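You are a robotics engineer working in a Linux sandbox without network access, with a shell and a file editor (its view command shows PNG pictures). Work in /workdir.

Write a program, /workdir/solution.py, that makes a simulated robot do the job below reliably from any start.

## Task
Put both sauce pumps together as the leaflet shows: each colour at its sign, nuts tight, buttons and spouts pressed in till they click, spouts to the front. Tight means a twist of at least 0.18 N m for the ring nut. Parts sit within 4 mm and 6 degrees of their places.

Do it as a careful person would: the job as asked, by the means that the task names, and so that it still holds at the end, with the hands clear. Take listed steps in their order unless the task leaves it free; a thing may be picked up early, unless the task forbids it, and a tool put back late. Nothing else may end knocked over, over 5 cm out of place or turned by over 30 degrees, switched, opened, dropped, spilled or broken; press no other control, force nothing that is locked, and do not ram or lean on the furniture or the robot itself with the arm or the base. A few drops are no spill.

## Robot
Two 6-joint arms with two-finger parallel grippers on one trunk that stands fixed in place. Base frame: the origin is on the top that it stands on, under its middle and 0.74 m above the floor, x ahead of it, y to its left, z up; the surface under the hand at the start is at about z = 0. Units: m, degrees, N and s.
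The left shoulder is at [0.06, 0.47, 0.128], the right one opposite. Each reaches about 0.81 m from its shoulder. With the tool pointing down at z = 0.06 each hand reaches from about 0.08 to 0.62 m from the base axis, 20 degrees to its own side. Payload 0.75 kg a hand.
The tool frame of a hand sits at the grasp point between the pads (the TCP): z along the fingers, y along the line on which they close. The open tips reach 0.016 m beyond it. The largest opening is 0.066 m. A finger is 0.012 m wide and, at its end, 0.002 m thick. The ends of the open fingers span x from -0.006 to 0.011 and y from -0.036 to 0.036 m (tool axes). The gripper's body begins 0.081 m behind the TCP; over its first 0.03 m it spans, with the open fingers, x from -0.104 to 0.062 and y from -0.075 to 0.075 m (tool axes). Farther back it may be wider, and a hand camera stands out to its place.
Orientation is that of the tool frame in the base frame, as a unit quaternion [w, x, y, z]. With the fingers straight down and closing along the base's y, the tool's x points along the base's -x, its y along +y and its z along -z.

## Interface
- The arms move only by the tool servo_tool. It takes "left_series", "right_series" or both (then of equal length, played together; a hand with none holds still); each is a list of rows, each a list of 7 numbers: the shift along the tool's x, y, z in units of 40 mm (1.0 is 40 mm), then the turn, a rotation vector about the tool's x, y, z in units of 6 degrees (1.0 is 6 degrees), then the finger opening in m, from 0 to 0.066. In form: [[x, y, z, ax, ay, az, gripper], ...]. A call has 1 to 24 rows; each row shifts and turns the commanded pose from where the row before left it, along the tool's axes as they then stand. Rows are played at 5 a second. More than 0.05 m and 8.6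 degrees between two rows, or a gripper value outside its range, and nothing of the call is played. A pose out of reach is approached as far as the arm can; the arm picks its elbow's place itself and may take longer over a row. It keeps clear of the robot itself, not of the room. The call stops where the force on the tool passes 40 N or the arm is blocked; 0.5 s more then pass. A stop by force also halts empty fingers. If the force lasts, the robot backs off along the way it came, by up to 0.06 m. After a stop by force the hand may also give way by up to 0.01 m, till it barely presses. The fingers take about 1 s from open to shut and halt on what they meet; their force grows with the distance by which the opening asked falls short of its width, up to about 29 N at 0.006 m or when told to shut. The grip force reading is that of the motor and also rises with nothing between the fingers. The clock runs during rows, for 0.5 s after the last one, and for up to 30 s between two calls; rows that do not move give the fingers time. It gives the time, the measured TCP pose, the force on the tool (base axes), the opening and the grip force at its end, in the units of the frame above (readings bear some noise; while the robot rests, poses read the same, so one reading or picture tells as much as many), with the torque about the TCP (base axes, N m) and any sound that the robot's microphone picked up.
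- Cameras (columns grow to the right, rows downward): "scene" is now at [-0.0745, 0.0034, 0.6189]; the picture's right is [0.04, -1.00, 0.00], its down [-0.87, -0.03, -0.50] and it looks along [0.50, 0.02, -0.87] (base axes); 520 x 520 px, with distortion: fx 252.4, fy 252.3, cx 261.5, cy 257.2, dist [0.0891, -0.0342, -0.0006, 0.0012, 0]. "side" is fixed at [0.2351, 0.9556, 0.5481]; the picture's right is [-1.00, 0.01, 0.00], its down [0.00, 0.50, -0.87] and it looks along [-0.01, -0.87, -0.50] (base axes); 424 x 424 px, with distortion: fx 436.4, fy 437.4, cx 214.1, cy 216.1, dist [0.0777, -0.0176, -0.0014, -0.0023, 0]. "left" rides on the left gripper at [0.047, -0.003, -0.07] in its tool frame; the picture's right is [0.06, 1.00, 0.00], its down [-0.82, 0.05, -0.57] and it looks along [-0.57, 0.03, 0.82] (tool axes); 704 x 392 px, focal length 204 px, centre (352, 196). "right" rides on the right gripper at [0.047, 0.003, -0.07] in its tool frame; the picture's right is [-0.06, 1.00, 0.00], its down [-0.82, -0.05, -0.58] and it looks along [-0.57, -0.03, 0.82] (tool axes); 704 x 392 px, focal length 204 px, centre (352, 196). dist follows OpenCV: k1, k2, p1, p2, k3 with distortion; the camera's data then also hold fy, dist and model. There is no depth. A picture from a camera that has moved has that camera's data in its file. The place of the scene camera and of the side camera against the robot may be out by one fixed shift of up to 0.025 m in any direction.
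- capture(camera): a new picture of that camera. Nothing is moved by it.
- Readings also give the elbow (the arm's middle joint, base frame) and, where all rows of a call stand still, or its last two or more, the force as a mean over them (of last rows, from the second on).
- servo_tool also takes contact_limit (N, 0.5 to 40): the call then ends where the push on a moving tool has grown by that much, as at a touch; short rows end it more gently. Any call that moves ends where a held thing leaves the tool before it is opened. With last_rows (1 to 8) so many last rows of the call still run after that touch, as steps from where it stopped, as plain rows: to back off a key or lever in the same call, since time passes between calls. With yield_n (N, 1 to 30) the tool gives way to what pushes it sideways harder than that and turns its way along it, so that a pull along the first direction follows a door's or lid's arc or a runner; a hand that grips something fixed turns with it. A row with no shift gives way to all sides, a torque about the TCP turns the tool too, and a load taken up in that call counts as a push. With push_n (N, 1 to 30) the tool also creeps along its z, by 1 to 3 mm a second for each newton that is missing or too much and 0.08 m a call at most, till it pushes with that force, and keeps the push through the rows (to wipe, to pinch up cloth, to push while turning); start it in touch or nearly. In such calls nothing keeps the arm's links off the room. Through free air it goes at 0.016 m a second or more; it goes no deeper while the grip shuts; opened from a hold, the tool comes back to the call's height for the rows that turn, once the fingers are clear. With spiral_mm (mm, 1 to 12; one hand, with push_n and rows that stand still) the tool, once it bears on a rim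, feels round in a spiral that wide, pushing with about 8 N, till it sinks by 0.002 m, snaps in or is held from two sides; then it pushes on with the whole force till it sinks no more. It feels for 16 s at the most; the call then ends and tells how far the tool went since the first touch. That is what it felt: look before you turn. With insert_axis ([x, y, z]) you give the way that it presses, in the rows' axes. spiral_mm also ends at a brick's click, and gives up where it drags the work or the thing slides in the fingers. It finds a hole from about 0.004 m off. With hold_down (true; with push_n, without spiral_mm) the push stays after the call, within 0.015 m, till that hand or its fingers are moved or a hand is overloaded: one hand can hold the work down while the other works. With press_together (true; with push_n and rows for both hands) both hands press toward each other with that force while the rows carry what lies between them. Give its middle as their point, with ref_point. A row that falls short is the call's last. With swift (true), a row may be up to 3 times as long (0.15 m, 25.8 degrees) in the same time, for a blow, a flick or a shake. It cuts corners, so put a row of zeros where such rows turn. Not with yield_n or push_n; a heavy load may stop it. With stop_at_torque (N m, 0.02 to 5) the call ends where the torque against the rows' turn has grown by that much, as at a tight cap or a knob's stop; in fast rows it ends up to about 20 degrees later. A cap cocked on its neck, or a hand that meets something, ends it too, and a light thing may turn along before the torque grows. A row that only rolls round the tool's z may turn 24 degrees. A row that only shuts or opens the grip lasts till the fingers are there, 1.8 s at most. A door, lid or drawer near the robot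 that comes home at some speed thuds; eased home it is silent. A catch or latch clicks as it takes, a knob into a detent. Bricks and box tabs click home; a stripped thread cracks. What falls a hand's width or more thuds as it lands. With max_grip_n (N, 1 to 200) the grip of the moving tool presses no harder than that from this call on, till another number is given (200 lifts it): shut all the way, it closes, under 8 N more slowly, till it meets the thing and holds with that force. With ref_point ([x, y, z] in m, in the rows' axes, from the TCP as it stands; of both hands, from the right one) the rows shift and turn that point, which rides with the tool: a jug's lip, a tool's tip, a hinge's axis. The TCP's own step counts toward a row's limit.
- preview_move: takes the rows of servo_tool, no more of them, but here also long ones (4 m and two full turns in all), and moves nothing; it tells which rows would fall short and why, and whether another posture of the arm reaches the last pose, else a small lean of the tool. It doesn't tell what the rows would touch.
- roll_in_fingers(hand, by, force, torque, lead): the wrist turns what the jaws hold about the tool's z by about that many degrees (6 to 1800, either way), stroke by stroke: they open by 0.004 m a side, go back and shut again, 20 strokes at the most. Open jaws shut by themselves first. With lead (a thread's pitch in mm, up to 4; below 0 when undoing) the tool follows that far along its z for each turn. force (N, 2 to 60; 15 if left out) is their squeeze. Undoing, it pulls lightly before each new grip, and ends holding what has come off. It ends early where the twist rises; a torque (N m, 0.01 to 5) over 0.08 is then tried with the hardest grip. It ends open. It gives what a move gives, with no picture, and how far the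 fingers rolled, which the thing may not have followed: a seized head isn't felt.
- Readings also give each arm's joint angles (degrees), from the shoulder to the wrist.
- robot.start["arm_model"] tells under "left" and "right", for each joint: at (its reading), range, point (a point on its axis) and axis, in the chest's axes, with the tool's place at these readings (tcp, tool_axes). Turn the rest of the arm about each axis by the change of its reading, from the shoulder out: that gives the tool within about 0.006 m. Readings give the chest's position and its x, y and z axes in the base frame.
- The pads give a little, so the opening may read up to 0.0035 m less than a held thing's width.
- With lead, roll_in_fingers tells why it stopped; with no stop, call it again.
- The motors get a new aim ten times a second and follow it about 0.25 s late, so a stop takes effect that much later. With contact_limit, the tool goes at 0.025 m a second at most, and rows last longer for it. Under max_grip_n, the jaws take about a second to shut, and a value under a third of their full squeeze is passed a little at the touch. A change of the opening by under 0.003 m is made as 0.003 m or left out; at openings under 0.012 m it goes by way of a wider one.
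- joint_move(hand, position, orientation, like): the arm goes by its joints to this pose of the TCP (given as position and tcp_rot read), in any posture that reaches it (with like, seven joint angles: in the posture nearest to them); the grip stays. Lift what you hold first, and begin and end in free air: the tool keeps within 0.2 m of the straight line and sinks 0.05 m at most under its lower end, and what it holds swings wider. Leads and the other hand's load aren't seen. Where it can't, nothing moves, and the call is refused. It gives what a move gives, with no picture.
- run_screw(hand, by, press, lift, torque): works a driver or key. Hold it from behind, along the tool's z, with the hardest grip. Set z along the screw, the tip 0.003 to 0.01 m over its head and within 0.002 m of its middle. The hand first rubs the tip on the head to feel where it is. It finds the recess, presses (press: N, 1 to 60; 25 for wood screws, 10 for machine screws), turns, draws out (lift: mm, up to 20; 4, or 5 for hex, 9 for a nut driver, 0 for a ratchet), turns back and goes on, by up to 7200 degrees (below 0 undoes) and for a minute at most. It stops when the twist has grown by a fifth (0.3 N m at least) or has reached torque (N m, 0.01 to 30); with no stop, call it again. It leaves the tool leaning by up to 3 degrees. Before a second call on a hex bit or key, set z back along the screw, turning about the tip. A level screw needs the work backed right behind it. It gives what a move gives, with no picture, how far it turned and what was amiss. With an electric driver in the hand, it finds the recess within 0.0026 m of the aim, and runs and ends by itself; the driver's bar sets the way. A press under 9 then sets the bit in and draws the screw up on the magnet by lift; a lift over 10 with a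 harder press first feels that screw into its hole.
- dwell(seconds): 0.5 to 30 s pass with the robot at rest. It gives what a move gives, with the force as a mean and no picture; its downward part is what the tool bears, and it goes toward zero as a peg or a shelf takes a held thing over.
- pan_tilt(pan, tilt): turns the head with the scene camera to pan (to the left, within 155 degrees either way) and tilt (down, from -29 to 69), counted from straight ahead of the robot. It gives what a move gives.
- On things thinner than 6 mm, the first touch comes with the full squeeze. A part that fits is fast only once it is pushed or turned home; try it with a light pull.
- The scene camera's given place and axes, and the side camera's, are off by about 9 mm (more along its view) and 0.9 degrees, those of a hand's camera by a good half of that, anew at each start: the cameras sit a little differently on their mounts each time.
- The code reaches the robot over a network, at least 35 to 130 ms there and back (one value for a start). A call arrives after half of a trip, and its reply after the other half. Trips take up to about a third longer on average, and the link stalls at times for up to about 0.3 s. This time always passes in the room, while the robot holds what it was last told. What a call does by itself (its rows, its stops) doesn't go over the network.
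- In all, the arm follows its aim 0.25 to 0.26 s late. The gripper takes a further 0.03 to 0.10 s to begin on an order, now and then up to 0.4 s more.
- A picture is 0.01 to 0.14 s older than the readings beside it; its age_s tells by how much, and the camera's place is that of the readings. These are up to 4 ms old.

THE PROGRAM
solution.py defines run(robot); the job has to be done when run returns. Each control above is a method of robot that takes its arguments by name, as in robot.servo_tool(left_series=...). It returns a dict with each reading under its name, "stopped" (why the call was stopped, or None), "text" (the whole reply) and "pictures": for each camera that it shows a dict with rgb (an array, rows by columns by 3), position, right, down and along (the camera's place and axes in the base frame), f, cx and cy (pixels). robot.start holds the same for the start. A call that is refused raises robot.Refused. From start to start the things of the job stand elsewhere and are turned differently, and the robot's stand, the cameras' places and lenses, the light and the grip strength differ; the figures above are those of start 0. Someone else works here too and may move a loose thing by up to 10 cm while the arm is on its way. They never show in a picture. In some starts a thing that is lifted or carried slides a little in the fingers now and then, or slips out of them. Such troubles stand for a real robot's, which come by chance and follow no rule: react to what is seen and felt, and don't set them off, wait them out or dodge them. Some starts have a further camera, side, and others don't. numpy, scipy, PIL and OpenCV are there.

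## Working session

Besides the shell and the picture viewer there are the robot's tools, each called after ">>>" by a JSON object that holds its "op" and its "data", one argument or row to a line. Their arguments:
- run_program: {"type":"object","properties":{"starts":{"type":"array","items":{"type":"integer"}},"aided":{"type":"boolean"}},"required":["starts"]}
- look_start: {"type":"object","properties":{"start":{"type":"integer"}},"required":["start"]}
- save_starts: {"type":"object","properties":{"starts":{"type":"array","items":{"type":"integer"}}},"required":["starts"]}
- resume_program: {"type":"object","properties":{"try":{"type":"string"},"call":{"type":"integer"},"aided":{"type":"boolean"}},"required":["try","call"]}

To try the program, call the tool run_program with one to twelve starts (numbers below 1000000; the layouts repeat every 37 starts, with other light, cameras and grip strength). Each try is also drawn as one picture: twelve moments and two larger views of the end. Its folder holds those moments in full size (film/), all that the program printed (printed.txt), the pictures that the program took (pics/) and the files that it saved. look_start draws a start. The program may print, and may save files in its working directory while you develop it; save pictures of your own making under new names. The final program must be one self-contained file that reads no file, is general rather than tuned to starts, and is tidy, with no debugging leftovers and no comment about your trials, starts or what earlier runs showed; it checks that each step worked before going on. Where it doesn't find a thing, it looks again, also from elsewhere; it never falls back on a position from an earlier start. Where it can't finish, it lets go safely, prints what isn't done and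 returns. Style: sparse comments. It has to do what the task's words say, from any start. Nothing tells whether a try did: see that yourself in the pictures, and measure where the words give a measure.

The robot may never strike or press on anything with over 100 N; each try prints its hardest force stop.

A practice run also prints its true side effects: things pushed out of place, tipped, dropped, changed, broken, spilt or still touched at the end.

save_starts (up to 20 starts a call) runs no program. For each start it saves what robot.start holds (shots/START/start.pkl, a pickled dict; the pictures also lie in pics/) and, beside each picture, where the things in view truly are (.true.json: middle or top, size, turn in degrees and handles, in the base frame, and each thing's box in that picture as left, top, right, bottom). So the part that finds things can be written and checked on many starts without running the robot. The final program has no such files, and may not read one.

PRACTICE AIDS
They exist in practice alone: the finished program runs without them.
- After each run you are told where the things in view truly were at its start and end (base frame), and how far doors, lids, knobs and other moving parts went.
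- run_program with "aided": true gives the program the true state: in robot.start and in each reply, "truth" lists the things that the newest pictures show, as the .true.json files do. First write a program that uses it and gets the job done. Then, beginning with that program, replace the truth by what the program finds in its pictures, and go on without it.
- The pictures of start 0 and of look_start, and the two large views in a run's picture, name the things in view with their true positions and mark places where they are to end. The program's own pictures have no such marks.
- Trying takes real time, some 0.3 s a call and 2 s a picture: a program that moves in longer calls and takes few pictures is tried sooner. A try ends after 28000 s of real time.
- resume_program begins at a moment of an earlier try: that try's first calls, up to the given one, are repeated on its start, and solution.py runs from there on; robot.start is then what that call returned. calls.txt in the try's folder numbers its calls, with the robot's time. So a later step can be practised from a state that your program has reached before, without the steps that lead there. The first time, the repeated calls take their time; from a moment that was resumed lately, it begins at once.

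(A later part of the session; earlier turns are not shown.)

```bash
cd /workdir/runs/004_start0; ls . pics film; head -c 9000 printed.txt; head -20 calls.txt
```

```text
.:
calls.txt
film
film.png
log.pkl
pics
printed.txt
solution.py

film:
00_0s.png
01_5s.png
02_10s.png
03_16s.png
04_23s.png
05_28s.png
06_32s.png
07_38s.png
08_45s.png
09_50s.png
10_51s.png
11_52s.png

pics:
000_left.json
000_left.png
000_right.json
000_right.png
000_scene.json
000_scene.png
000_side.json
000_side.png
002_left.json
002_left.png
004_right.json
004_right.png
005_scene.json
005_scene.png
024_left.json
024_left.png
026_left.json
026_left.png
029_left.json
029_left.png
031_left.json
031_left.png
033_left.json
033_left.png
037_left.json
037_left.png
039_left.json
039_left.png
040_scene.json
040_scene.png
041_side.json
041_side.png
045_right.json
045_right.png
047_right.json
047_right.png
049_right.json
049_right.png
053_right.json
053_right.png
055_right.json
055_right.png
058_right.json
058_right.png
060_scene.json
060_scene.png
servo_tool 0.83 [] ['stopped', 'text', 'clock', 'left_position', 'left_tcp_rot', 'left_contact_force', 'left_moment', 'left_grip_width', 'left_grip_force', 'left_joint angles', 'left_elbow', 'right_position', 'right_tcp_rot', 'right_contact_force', 'right_moment', 'right_grip_width', 'right_grip_force', 'right_joint angles', 'right_elbow', "left joints allow a turn about the tool's z of", 'chest position', 'chest axes', 'head pan, tilt', 'pictures']
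clock: 2.0
left_position: [0.2023, 0.2981, 0.2501]
left_tcp_rot: [0.0, 0.0, 1.0, 0.001]
left_contact_force: [7.1, -7.9, 7.1]
left_moment: [0.0, 0.09, -0.06]
left_grip_width: 0.066
left_grip_force: 0.1
left_joint angles: [50.4, -25.5, 0.0, 110.6, 0.0, 95.0, 50.4]
left_elbow: [0.012, 0.528, 0.425]
right_position: [0.2735, -0.097, 0.3118]
right_tcp_rot: [-0.003, 0.0, 1.0, -0.004]
right_contact_force: [-2.4, -3.3, -2.9]
right_moment: [0.08, -0.16, -0.02]
right_grip_width: 0.066
right_grip_force: 0.1
right_joint angles: [60.2, 19.7, 0.0, 46.5, 0.0, 114.4, 60.2]
right_elbow: [0.1381, -0.333, 0.39]
left joints allow a turn about the tool's z of: [220.0, -120.0]
chest position: [-0.0001, -0.0001, 0.1281]
chest axes: [[1.0, 0.0, 0.0], [0.0, 1.0, 0.0], [0.0, 0.0, 1.0]]
head pan, tilt: [2.3, 60.0]
left want [0.2  0.3  0.25] err [ 2.3 -1.9  0.1] [0.11 0.   0.  ] None 2.0 [50.4, -25.5, 0.0, 110.6, 0.0, 95.0, 50.4] [7.1, -7.9, 7.1]
capture 0.41 ['left'] ['stopped', 'text', 'taken', 'pictures']
taken
servo_tool 0.63 [] ['stopped', 'text', 'clock', 'left_position', 'left_tcp_rot', 'left_contact_force', 'left_moment', 'left_grip_width', 'left_grip_force', 'left_joint angles', 'left_elbow', 'right_position', 'right_tcp_rot', 'right_contact_force', 'right_moment', 'right_grip_width', 'right_grip_force', 'right_joint angles', 'right_elbow', "right joints allow a turn about the tool's z of", 'chest position', 'chest axes', 'head pan, tilt', 'pictures']
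clock: 4.3
left_position: [0.2013, 0.2995, 0.2493]
left_tcp_rot: [0.0, 0.0, 1.0, 0.002]
left_contact_force: [7.0, -7.7, 5.4]
left_moment: [-0.04, 0.08, 0.03]
left_grip_width: 0.066
left_grip_force: 0.1
left_joint angles: [50.5, -25.8, 0.0, 111.0, -0.1, 95.0, 50.4]
left_elbow: [0.0112, 0.529, 0.424]
right_position: [0.1997, -0.2984, 0.2511]
right_tcp_rot: [0.0, -0.002, 1.0, 0.0]
right_contact_force: [4.3, 8.1, 7.8]
right_moment: [-0.24, 0.28, -0.01]
right_grip_width: 0.066
right_grip_force: 0.0
right_joint angles: [50.8, -25.9, 0.0, 110.8, 0.1, 95.1, 50.6]
right_elbow: [0.011, -0.5299, 0.4241]
right joints allow a turn about the tool's z of: [120.0, -220.0]
chest position: [-0.0001, -0.0001, 0.1281]
chest axes: [[1.0, 0.0, 0.0], [0.0, 1.0, 0.0], [0.0, 0.0, 1.0]]
head pan, tilt: [2.3, 60.0]
right want [ 0.2  -0.3   0.25] err [-0.3  1.6  1.1] [0.   0.   0.23] None 4.3 [50.8, -25.9, 0.0, 110.8, 0.1, 95.1, 50.6] [4.3, 8.1, 7.8]
capture 0.37 ['right'] 
capture 0.41 ['scene'] 
servo_tool 0.27 [] 
[0.2012 0.2996 0.2491]
servo_tool 0.25 [] 
[0.2011 0.2997 0.2491]
servo_tool 0.26 [] 
[0.201  0.2998 0.249 ]
servo_tool 0.28 [] 
[0.1996 0.2988 0.2488]
servo_tool 0.28 [] 
[0.1977 0.2983 0.2498]
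servo_tool 0.28 [] 
[0.1956 0.2982 0.2493]
servo_tool 0.3 [] 
[0.1944 0.2988 0.2494]
servo_tool 0.41 [] 
[0.1918 0.2982 0.2492]
servo_tool 0.24 [] 
[0.1896 0.2985 0.2496]
servo_tool 0.25 [] 
[0.1884 0.2994 0.2495]
servo_tool 0.27 [] 
[0.1877 0.3006 0.2499]
servo_tool 0.29 [] 
[0.1879 0.3002 0.2511]
servo_tool 0.28 [] 
[0.188  0.3004 0.2529]
servo_tool 0.27 [] 
[0.1881 0.3001 0.2557]
servo_tool 0.46 [] 
[0.1875 0.301  0.2576]
servo_tool 0.63 [] 
left want [0.38 0.37 0.25] err [-6.  -1.4  4.2] [-1.17  0.42  0.03] None 19.0 [21.5, -17.7, 0.0, 105.7, -6.3, 73.4, 22.5] [-10.4, 3.6, -6.5]
capture 0.48 ['left'] 
servo_tool 0.52 [] 
left want [0.33 0.33 0.14] err [8.4 2.2 5.4] [ 0.   -1.26 -0.23] None 20.8 [26.7, -7.5, 0.0, 114.6, -0.6, 71.8, 26.7] [3.6, -0.1, 6.9]
capture 0.38 ['left'] 
servo_tool 0.51 [] 
left want [0.24 0.37 0.08] err [ 0.8 -2.  -3.8] [0.69 0.92 0.34] None 22.5 [29.6, -19.8, 0.0, 140.8, -0.2, 60.1, 30.0] [11.5, -5.0, 0.0]
capture 0.51 ['left'] 
servo_tool 0.7 [] 
left want [0.26 0.36 0.09] err [-4.7  2.1 -0.3] [-0.49 -0.38  0.25] None 25.1 [28.7, -19.4, 0.0, 137.5, 0.3, 61.4, -31.2] [-8.7, 4.7, -3.7]
capture 0.38 ['left'] 
servo_tool 0.54 [] 
left want [0.28 0.25 0.13] err [ 0.2  2.8 -1. ] [ 0.1  -0.06 -0.51] None 26.8 [44.6, -6.0, 0.0, 116.3, -0.1, 69.7, -15.9] [-7.1, 9.2, -4.4]
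capture 0.36 ['left'] 
servo_tool 0.52 [] 
left want [0.28 0.25 0.23] err [ 3.1 -4.1 -9.9] [ 1.18  0.9  -0.  ] None 28.4 [45.3, -7.2, 0.0, 99.7, -0.2, 89.0, -14.8] [1.6, 1.0, -8.3]
servo_tool 1.02 [] 
left want [0.22 0.   0.22] err [-0.1  2.8 13.3] [-0.4  -0.73  0.4 ] None 30.8 [71.3, 29.9, 0.0, 45.8, -0.6, 103.8, -18.5] [-6.4, 22.7, -10.8]
capture 0.44 ['left'] 
servo_tool 0.36 [] 
left want [0.26 0.   0.19] err [-2.  -3.5  4.8] [-0.49 -0.32 -0.16] None 31.9 [67.4, 33.6, 0.0, 47.0, -0.2, 98.9, -22.8] [-1.3, 1.2, 3.0]
capture 0.35 ['left'] 
capture 0.39 ['scene'] 
capture 0.3 ['side'] 
servo_tool 1.19 [] 
left want [0.2  0.3  0.25] err [ 4.9 -3.7 -4.9] [ 0.23  0.34 -0.46] None 35.7 [50.1, -24.8, 0.0, 111.0, 0.1, 94.1, 49.5] [7.0, -8.9, 6.2]
servo_tool 0.95 [] 
right want [ 0.3  -0.33  0.13] err [0.6 2.  6.2] [ 0.7  -0.52 -0.25] None 38.1 [30.3, -12.5, 0.0, 121.6, 0.3, 70.1, -29.5] [0.7, 1.6, 6.1]
capture 0.54 ['right'] 
servo_tool 0.66 [] 
right want [ 0.3  -0.33  0.11] err [ 0.7 -0.7 -1.2] [ 0.   -0.11  0.69] None 40.7 [30.1, -10.2, 0.0, 124.9, 0.0, 65.3, 29.3] [-0.9, -0.3, 4.6]
capture 0.35 ['right'] 
servo_tool 0.42 [] 
right want [ 0.2  -0.36  0.1 ] err [ 2.8  1.2 -2.8] [-0.46  0.57 -0.46] None 42.3 [37.9, -28.2, 0.0, 142.5, 0.0, 66.5, 38.4] [9.2, 5.7, -0.8]
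capture 0.33 ['right'] 
servo_tool 0.65 [] 
right want [ 0.2  -0.3   0.23] err [-6.  -4.3 -1.7] [ 0.23 -0.4  -0.41] None 44.9 [51.1, -28.0, 0.0, 116.6, -0.1, 91.0, -8.5] [-4.2, -7.4, -9.1]
servo_tool 0.83 [] 
right want [ 0.15 -0.04  0.19] err [ 1.2 -0.3 -0.6] [-0.81  0.07  0.02] None 47.5 [78.1, 16.5, 0.0, 75.3, -0.1, 89.0, -2.0] [-3.8, -14.8, -6.2]
capture 0.39 ['right'] 
servo_tool 0.35 [] 
right want [ 0.15 -0.04  0.19] err [-0.3  2.9 -0.8] [-0.5  -0.12  0.34] None 48.9 [78.4, 16.8, 0.0, 75.0, -0.2, 88.7, -2.0] [1.4, 4.9, 4.1]
capture 0.35 ['right'] 
servo_tool 0.26 [] 
right want [ 0.15 -0.04  0.19] err [-1.4  1.5 -8.6] [-0.79  0.23  0.34] None 49.9 [78.4, 16.8, 0.0, 76.4, 0.1, 87.6, -2.0] [2.8, 18.4, 3.9]
capture 0.46 ['right'] 
pan_tilt 0.33 [] 
clock: 51.2
left_position: [0.2034, 0.2988, 0.2444]
left_tcp_rot: [-0.005, 0.003, 1.0, 0.004]
left_contact_force: [3.4, -4.7, 1.8]
left_moment: [-0.06, -0.12, -0.03]
left_grip_width: 0.066
left_grip_force: 0.0
left_joint angles: [49.9, -25.2, 0.0, 111.5, 0.2, 94.3, 49.6]
left_elbow: [0.0122, 0.5259, 0.425]
right_position: [0.1486, -0.039, 0.1797]
right_tcp_rot: [-0.006, -0.645, 0.764, -0.004]
right_contact_force: [3.3, 17.5, 4.2]
right_moment: [-0.37, 0.09, 0.01]
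right_grip_width: 0.0
right_grip_force: 22.7
right_joint angles: [78.4, 16.8, 0.0, 76.8, 0.1, 87.3, -2.0]
right_elbow: [0.0891, -0.3289, 0.3981]
chest position: [-0.0001, -0.0001, 0.1281]
chest axes: [[1.0, 0.0, 0.0], [0.0, 1.0, 0.0], [0.0, 0.0, 1.0]]
head pan, tilt: [0.0, 68.8]
capture 0.4 ['scene'] 
every row is in reach
1 2.0 s servo_tool
2 2.1 s capture
3 4.3 s servo_tool
4 4.5 s capture
5 4.6 s capture
6 5.4 s servo_tool
7 6.3 s servo_tool
8 7.1 s servo_tool
9 7.9 s servo_tool
10 8.7 s servo_tool
11 9.6 s servo_tool
12 10.4 s servo_tool
13 11.2 s servo_tool
14 12.0 s servo_tool
15 12.9 s servo_tool
16 13.7 s servo_tool
17 14.5 s servo_tool
18 15.3 s servo_tool
19 16.2 s servo_tool
20 17.0 s servo_tool
```

```bash
cd /workdir; cat > w/mont.py <<'E'
import sys,cv2,numpy as np,os
def mont(files,out,cols=2,scale=1.0):
    ims=[]
    for f in files:
        im=cv2.imread(f) if isinstance(f,str) else f
        im=cv2.resize(im,None,fx=scale,fy=scale,interpolation=cv2.INTER_CUBIC if scale>1 else cv2.INTER_AREA)
        if isinstance(f,str): cv2.putText(im,os.path.basename(f)[:-4],(5,im.shape[0]-8),0,0.6,(0,255,0),2)
        ims.append(im)
    H=max(i.shape[0] for i in ims);W=max(i.shape[1] for i in ims)
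    ims=[np.pad(i,((0,H-i.shape[0]),(0,W-i.shape[1]),(0,0))) for i in ims]
    while len(ims)%cols: ims.append(ims[0]*0)
    cv2.imwrite(out,np.vstack([np.hstack(ims[r:r+cols]) for r in range(0,len(ims),cols)]))
if __name__=='__main__':
    mont(sys.argv[4:],sys.argv[1],int(sys.argv[2]),float(sys.argv[3]))
E
P=runs/004_start0/pics; python3 w/mont.py w/a.png 2 1.4 $P/024_left.png $P/026_left.png $P/029_left.png $P/031_left.png $P/033_left.png $P/039_left.png;  python3 w/mont.py w/b.png 2 1.4 $P/045_right.png $P/047_right.png $P/049_right.png $P/053_right.png $P/055_right.png $P/058_right.png; python3 w/mont.py w/c.png 2 1.8 $P/005_scene.png $P/040_scene.png $P/041_side.png $P/060_scene.png
```

```text
(no output)
```

View /workdir/w/a.png

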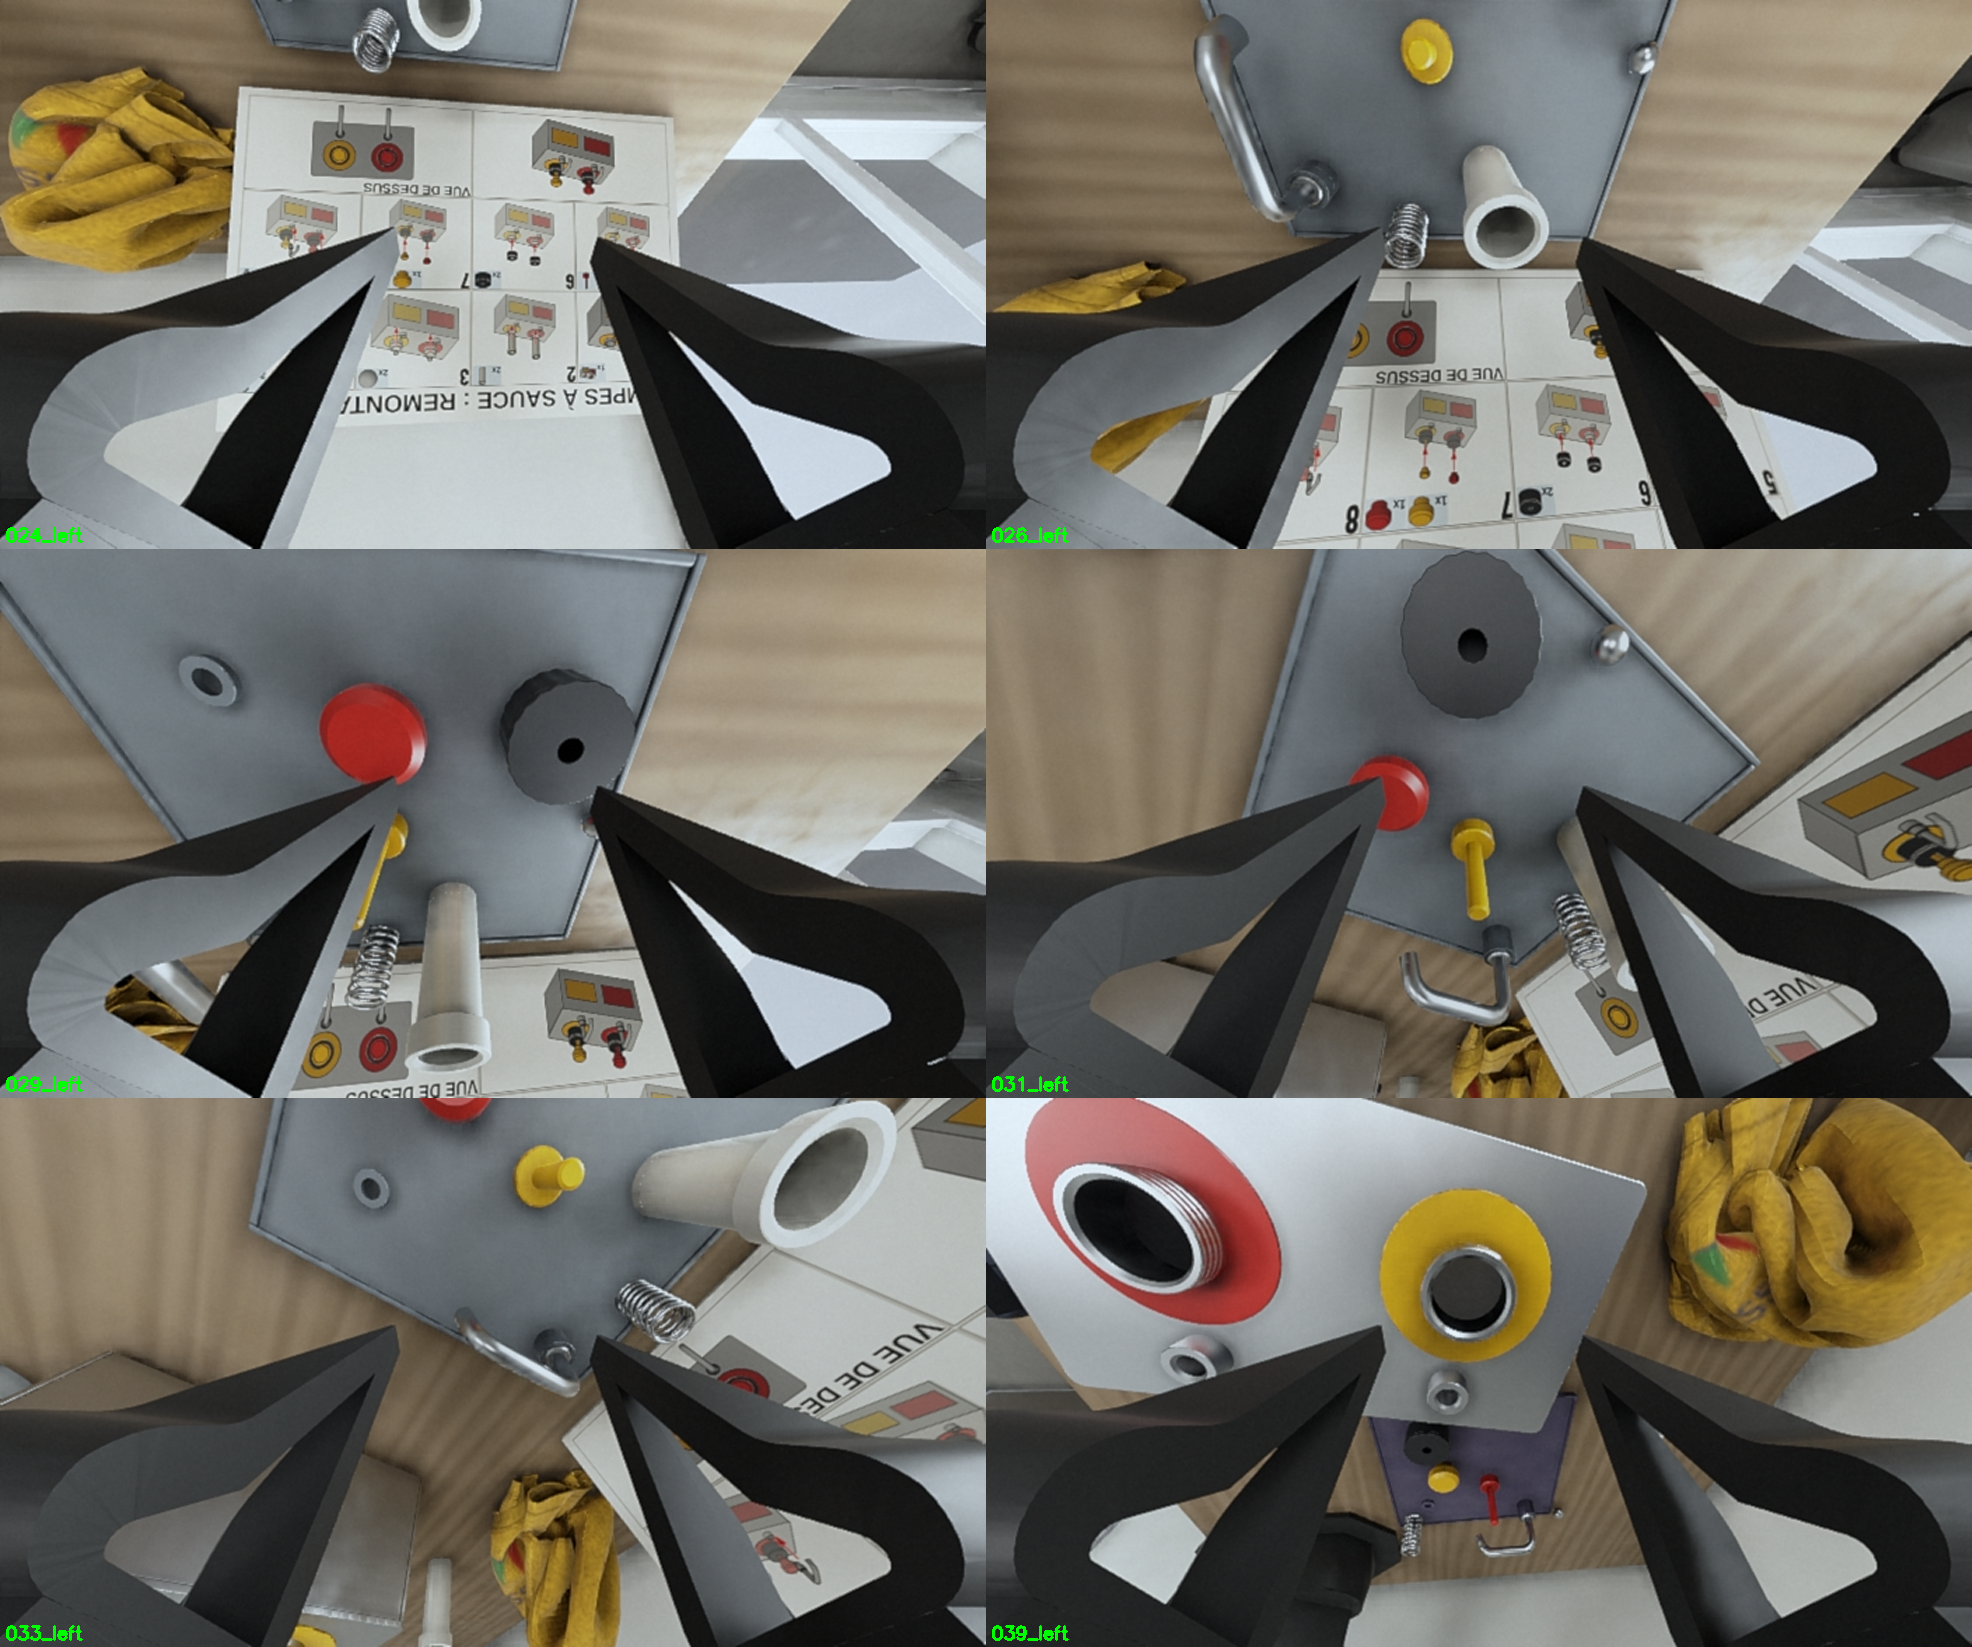

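View /workdir/w/b.png

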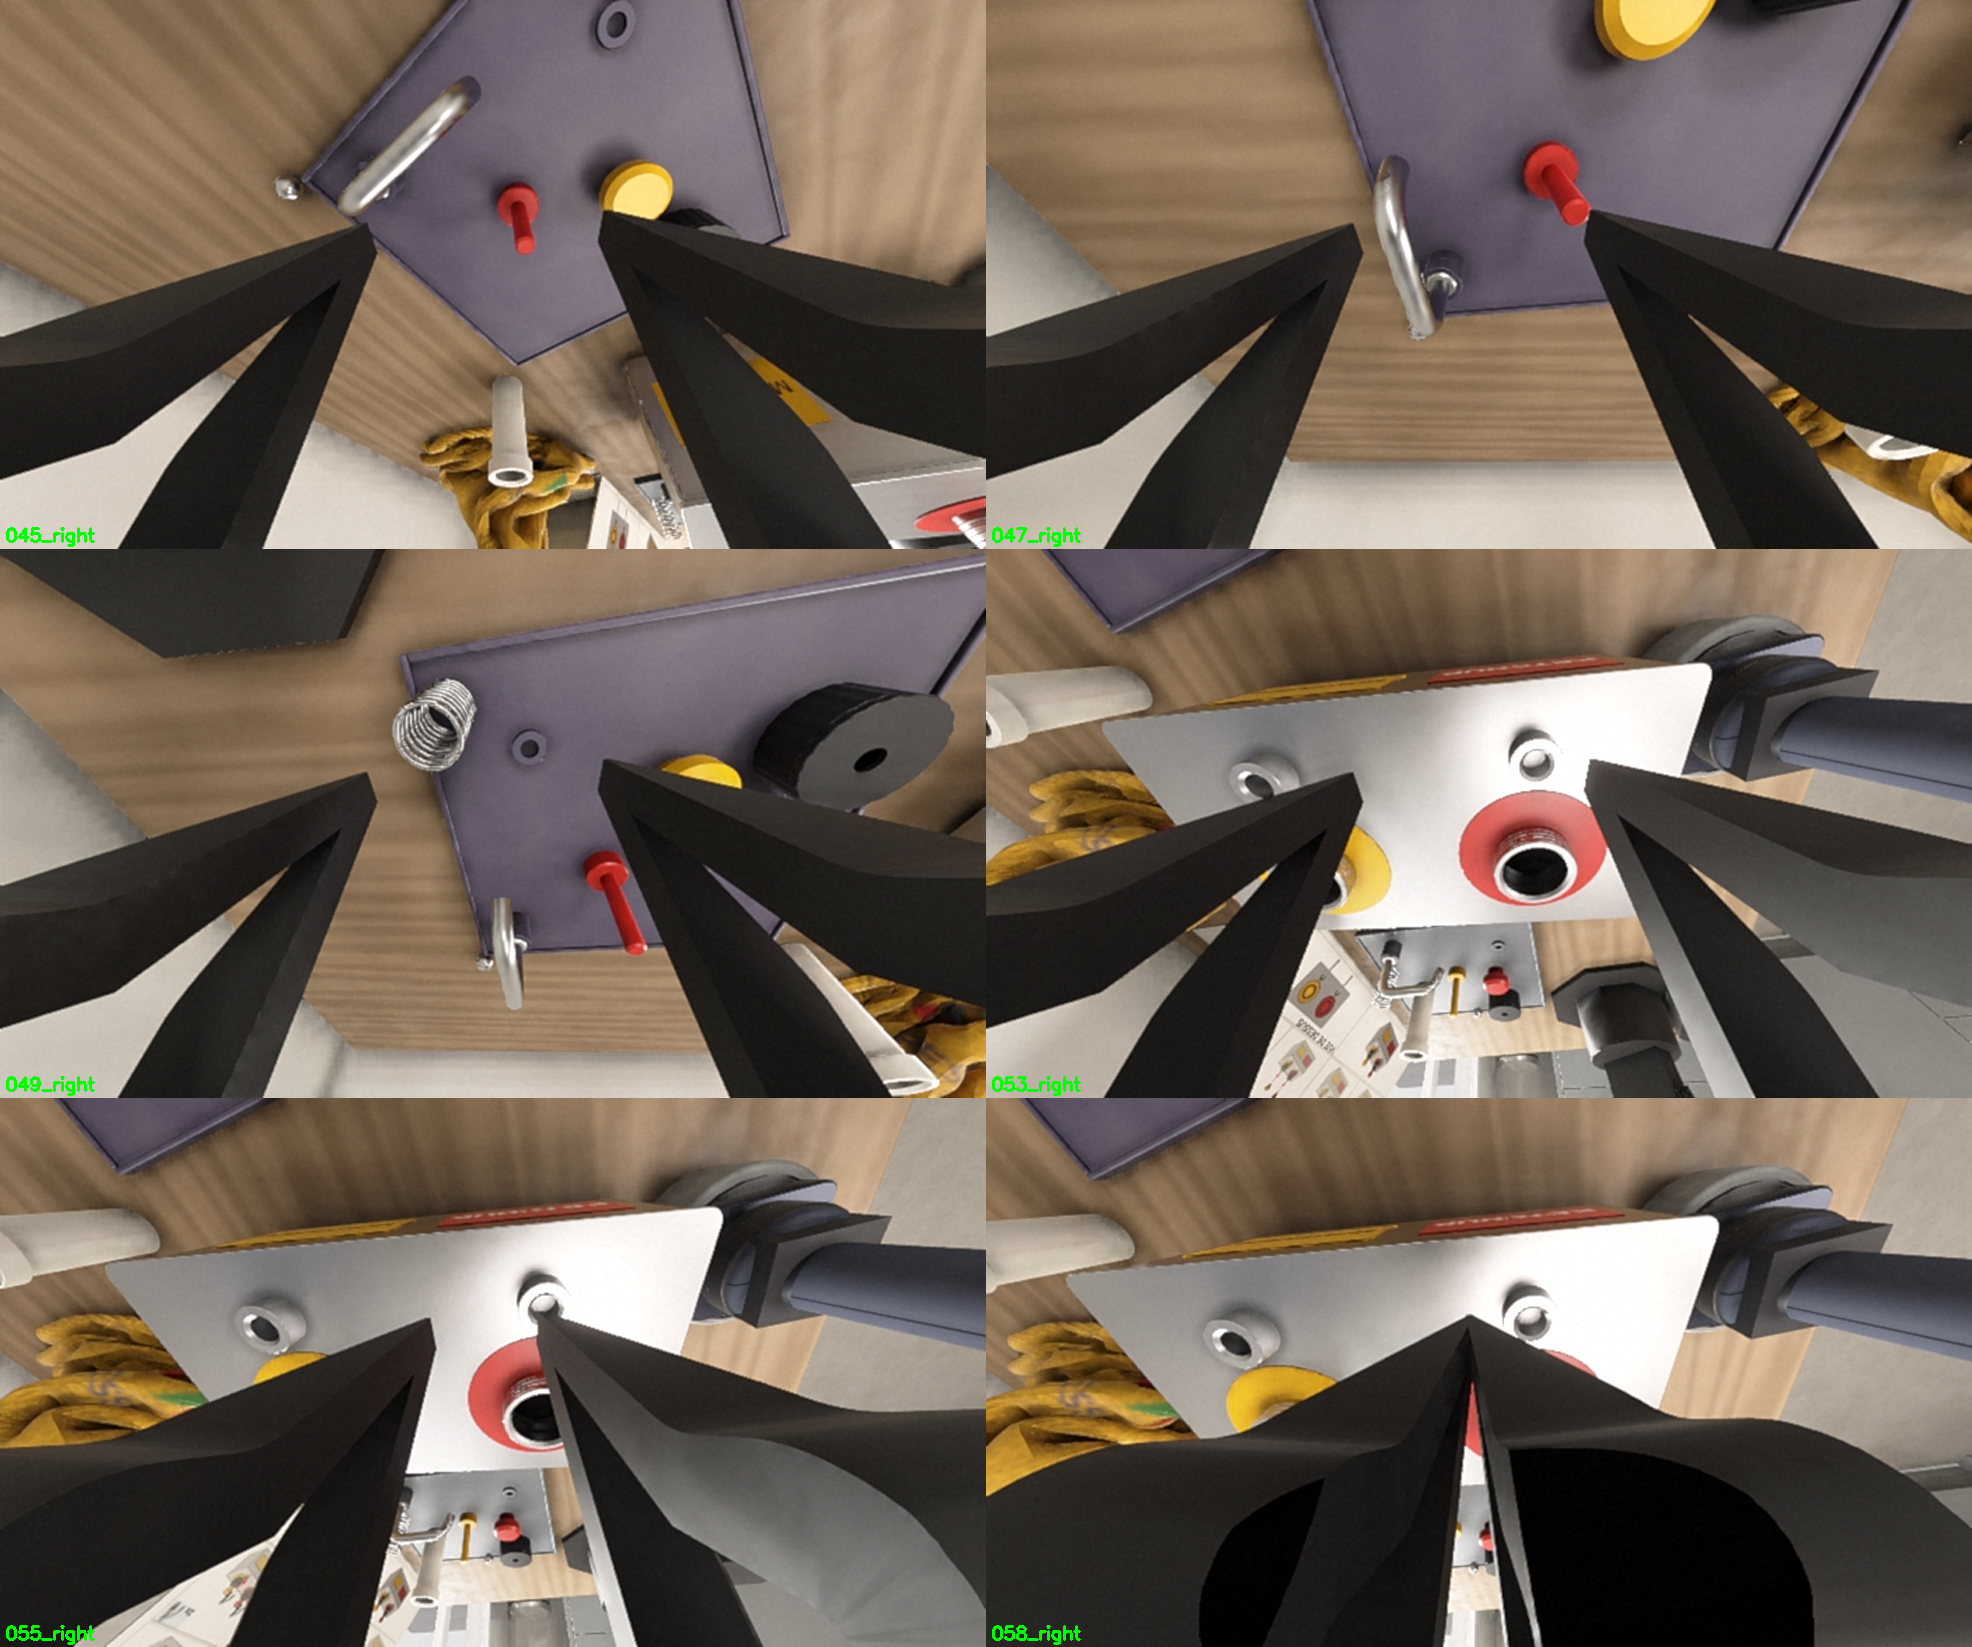

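View /workdir/w/c.png

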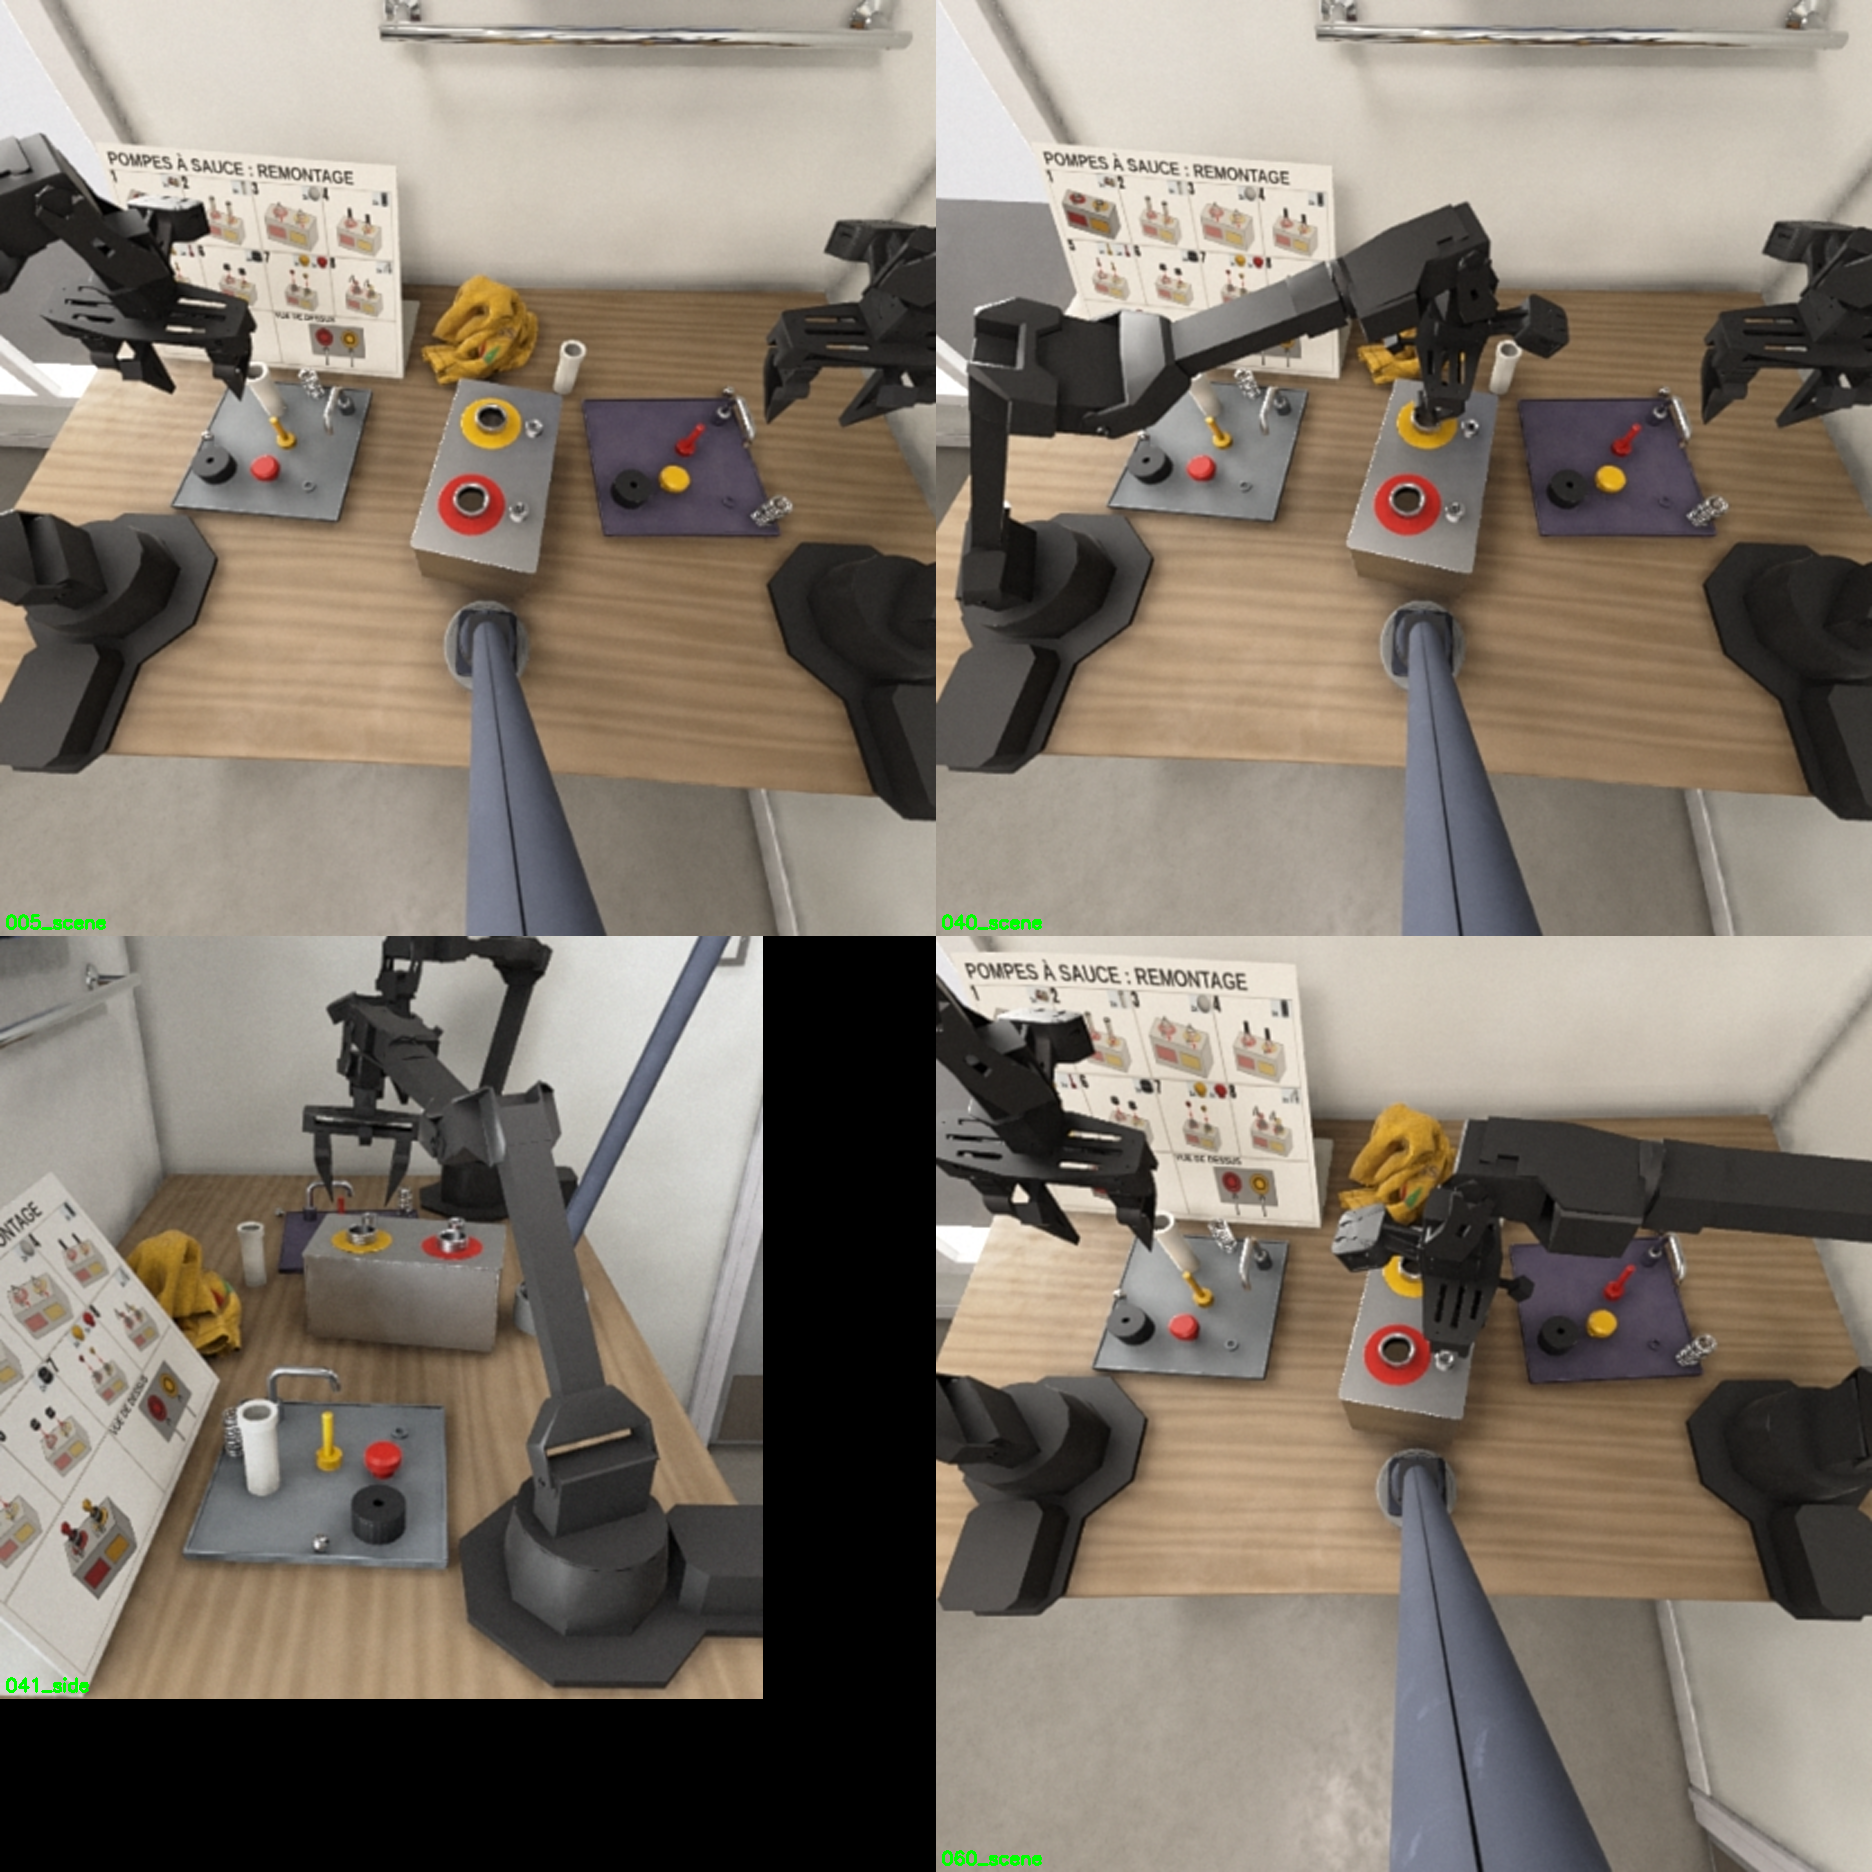

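```bash
cd /workdir; cat > w/kin.py <<'E'
import numpy as np, time, pickle
from scipy.spatial.transform import Rotation as Rot
def rx(a): c,s=np.cos(a),np.sin(a); return np.array([[1,0,0],[0,c,-s],[0,s,c]])
def ry(a): c,s=np.cos(a),np.sin(a); return np.array([[c,0,s],[0,1,0],[-s,0,c]])
def rz(a): c,s=np.cos(a),np.sin(a); return np.array([[c,-s,0],[s,c,0],[0,0,1]])
SG={'left':1,'right':-1}
def fk(h,q,full=False):
    s=SG[h]
    p=np.array([0.06,0.47*s,0.128]);P=[p];A=[np.array([0,0,-s*1.]),]
    R=rz(-s*q[0]);P.append(p);A.append(R[:,1]);R=R@ry(q[1]);p=p+R@[0.0595,0,0.3]
    P.append(p);A.append(R[:,1]);R=R@ry(q[2]);p=p+R@[0,0,0.3]
    P.append(p);A.append(-s*R[:,2]);R=R@rz(-s*q[3]);P.append(p);A.append(R[:,1]);R=R@ry(q[4]);P.append(p);A.append(-s*R[:,2]);R=R@rz(-s*q[5])
    p=p+R@[0,0,0.1998]
    return (p,R,np.array(P),np.array(A)) if full else (p,R)
def joints(r,h): return np.radians(np.array(r[h+'_joint angles'])[[0,1,3,4,5,6]])
def pose(r,h):
    q=r[h+'_tcp_rot']
    return np.array(r[h+'_position']), Rot.from_quat([q[1],q[2],q[3],q[0]]).as_matrix()
def down(yaw=0,pitch=0):
    return rz(np.radians(yaw))@ry(np.radians(-pitch))@np.diag([-1.,1,-1])
def rows(p0,R0,p1,R1,g,step=0.03,ang=7):
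    rv=Rot.from_matrix(R0.T@R1).as_rotvec()
    n=int(max(1,np.ceil(np.linalg.norm(p1-p0)/step),np.ceil(np.degrees(np.linalg.norm(rv))/ang)))
    out=[];R=R0
    for i in range(n):
        out.append([*(R.T@(p1-p0)/n/0.04),*(np.degrees(rv)/n/6),g]);R=R@Rot.from_rotvec(rv/n).as_matrix()
    return [[float(v) for v in r] for r in out]
E
python3 - <<'E'
import sys;sys.path.insert(0,'w')
from kin import *
L=pickle.load(open('runs/004_start0/log.pkl','rb'))
for n,k,r,p in L[::4]:
    if 'clock' not in r: continue
    for h in SG:
        p0,R0=pose(r,h);p1,R1=fk(h,joints(r,h))
        print(h,np.round((p1-p0)*1000,1),np.round(np.degrees(Rot.from_matrix(R1@R0.T).as_rotvec()),2),end=' | ')
    print()
# mount
last=None
for n,k,r,p in L:
    if 'clock' in r: last=r
    for c,d in p.items():
        if c in SG:
            p0,R0=pose(last,c)
            print(c,np.round(R0.T@(d['position']-p0)*1000,1),np.round(R0.T@np.array([d['right'],d['down'],d['along']]).T,4).T.tolist(),d['age_s'])
E
cat w/kin.py > solution.py; cat >> solution.py <<'E'
LOG=[]
def run(robot):
    st={'r':robot.start}
    cmd={h:pose(robot.start,h) for h in SG}
    def call(name,**k):
        r=getattr(robot,name)(**k)
        LOG.append((name,k,{a:b for a,b in r.items() if a!='pictures'},{c:{a:b for a,b in p.items() if a!='rgb'} for c,p in r.get('pictures',{}).items()},dict(cmd)))
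        if 'clock' in r: st['r']=r
        return r
    def go(h,p,R,g=0.066,hold=2):
        p=np.array(p,float)
        rr=rows(*cmd[h],p,R,g)+[[0,0,0,0,0,0,g]]*hold
        cmd[h]=(p,R)
        for i in range(0,len(rr),24):
            r=call('servo_tool',**{h+'_series':rr[i:i+24]})
        p1,R1=pose(r,h)
        print(h,'want',p.round(3),'err',np.round((p1-p)*1000,1),np.round(np.degrees(Rot.from_matrix(R1@R.T).as_rotvec()),2),r['stopped'],r['clock'],r[h+'_joint angles'],r[h+'_contact_force'])
    def cap(c):
        call('capture',camera=c)
        call('servo_tool',**{c+'_series':[[0,0,0,0,0,0,0.066]]})
    rng=np.random.default_rng(1)
    for h in SG: go(h,[0.2,0.35*SG[h],0.25],down(0))
    call('capture',camera='scene')
    for h,s in SG.items():
        for i in range(50):
            while 1:
                p=np.array([rng.uniform(0.17,0.36),s*rng.uniform(0.0,0.42),rng.uniform(0.19,0.27)])
                head=np.degrees(np.arctan2(p[1]-0.47*s,p[0]-0.06))
                R=down(head,rng.uniform(-5,30))@rz(np.radians(rng.uniform(-50,50)+head*0.5))@rx(np.radians(rng.uniform(-8,8)))
                w=p-0.2*R[:,2]-[0.06,0.47*s,0.128]
                if np.linalg.norm(w)<0.58 and np.hypot(*w[:2])>0.15: break
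            go(h,p,R);cap(h)
        q0=np.radians([45,0,95,0,80,20])
        go(h,*fk(h,q0));cap(h)
        for j in range(6):
            for d in [3,1.5,0,-3,-1.5,0]:
                q=q0.copy();q[j]+=np.radians(d)
                go(h,*fk(h,q));cap(h)
        go(h,[0.2,0.35*s,0.25],down(0))
    pickle.dump(LOG,open('log.pkl','wb'))
E
```

```text
left [-0.1 -0.   0.1] [-0.04  0.06  0.  ] | right [-0.  -0.3 -0.1] [-0.06 -0.05  0.  ] | 
left [-0.1  0.1  0.4] [-0.01  0.05 -0.09] | right [-0.5 -0.1 -0. ] [-0.01  0.03 -0.02] | 
left [-0.   0.   0.1] [-0.02  0.09 -0.09] | right [-0.1  0.1 -0.3] [-0.01  0.14 -0.01] | 
left [-0.1  0.2 -0.1] [-0.03  0.05 -0.09] | right [ 0.2 -0.1  0.2] [ 0.   -0.   -0.01] | 
left [-0.2  0.4 -0.1] [ 0.02  0.   -0.04] | right [-0.  -0.1 -0.4] [-0.08  0.06  0.09] | 
left [ 0.1 -0.1 -0.1] [ 0.01 -0.05 -0.05] | right [-0.1  0.1 -0.1] [ 0.08 -0.06  0.09] | 
left [ 0.2  0.3 -0.3] [-0.03 -0.01 -0.02] | right [-0.   0.2 -0.2] [-0.04  0.05  0.09] | 
left [-0.4 -0.1  0.1] [-0.01  0.08 -0.07] | right [-0.2  0.1 -0.2] [-0.    0.11  0.11] | 
left [-0.2  0.1  0.1] [-0.13 -0.03  0.03] | right [ 0.  -0.2  0.1] [0.02 0.07 0.01] | 
left [ 47.5  -3.1 -69.1] [[0.0606, 0.9981, -0.0005], [-0.8169, 0.0492, -0.5746], [-0.5736, 0.0353, 0.8184]] 0.045
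right [ 47.7   2.5 -69.7] [[-0.0602, 0.9982, 0.0001], [-0.8168, -0.0492, -0.5747], [-0.5737, -0.0347, 0.8183]] 0.017
left [ 46.9  -3.6 -69.3] [[0.0599, 0.9982, 0.0012], [-0.8149, 0.0496, -0.5774], [-0.5764, 0.0336, 0.8165]] 0.044
left [ 47.2  -4.  -69.1] [[0.0611, 0.9982, 0.0006], [-0.8166, 0.0503, -0.5752], [-0.5741, 0.0346, 0.8181]] 0.05
left [ 47.7  -3.6 -69.3] [[0.0605, 0.9982, -0.0002], [-0.8162, 0.0494, -0.5757], [-0.5747, 0.035, 0.8176]] 0.032
left [ 46.6  -3.  -69.5] [[0.0605, 0.9982, -0.0003], [-0.8172, 0.0493, -0.5741], [-0.5731, 0.0351, 0.8187]] 0.048
left [ 45.9  -3.  -69.7] [[0.0606, 0.9981, 0.0003], [-0.8157, 0.0498, -0.5763], [-0.5752, 0.0346, 0.8173]] 0.041
left [ 46.   -2.7 -69.4] [[0.0598, 0.9981, -0.001], [-0.8158, 0.0483, -0.5762], [-0.5751, 0.0351, 0.8173]] 0.042
left [ 46.3  -2.5 -69.1] [[0.0604, 0.9983, -0.0009], [-0.8166, 0.0489, -0.5752], [-0.5742, 0.0354, 0.818]] 0.025
right [ 46.3   3.3 -69.8] [[-0.0581, 0.9983, 0.0012], [-0.8167, -0.0468, -0.5752], [-0.5742, -0.0345, 0.8179]] 0.042
right [ 47.6   3.8 -70.3] [[-0.063, 0.998, 0.0012], [-0.8173, -0.051, -0.574], [-0.5728, -0.0371, 0.8189]] 0.034
right [ 48.1   3.4 -70.1] [[-0.0589, 0.9982, 0.0013], [-0.8168, -0.0474, -0.5751], [-0.574, -0.0349, 0.818]] 0.017
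right [ 45.7   3.4 -70. ] [[-0.0594, 0.9982, 0.0007], [-0.8173, -0.0481, -0.5742], [-0.5732, -0.0347, 0.8187]] 0.018
right [ 46.6   3.4 -69.9] [[-0.0597, 0.9983, -0.0005], [-0.8169, -0.0492, -0.5748], [-0.5738, -0.0339, 0.8183]] 0.044
right [ 46.7   3.3 -68.7] [[-0.0602, 0.9981, -0.0], [-0.8166, -0.0493, -0.575], [-0.574, -0.0345, 0.8181]] 0.037
```

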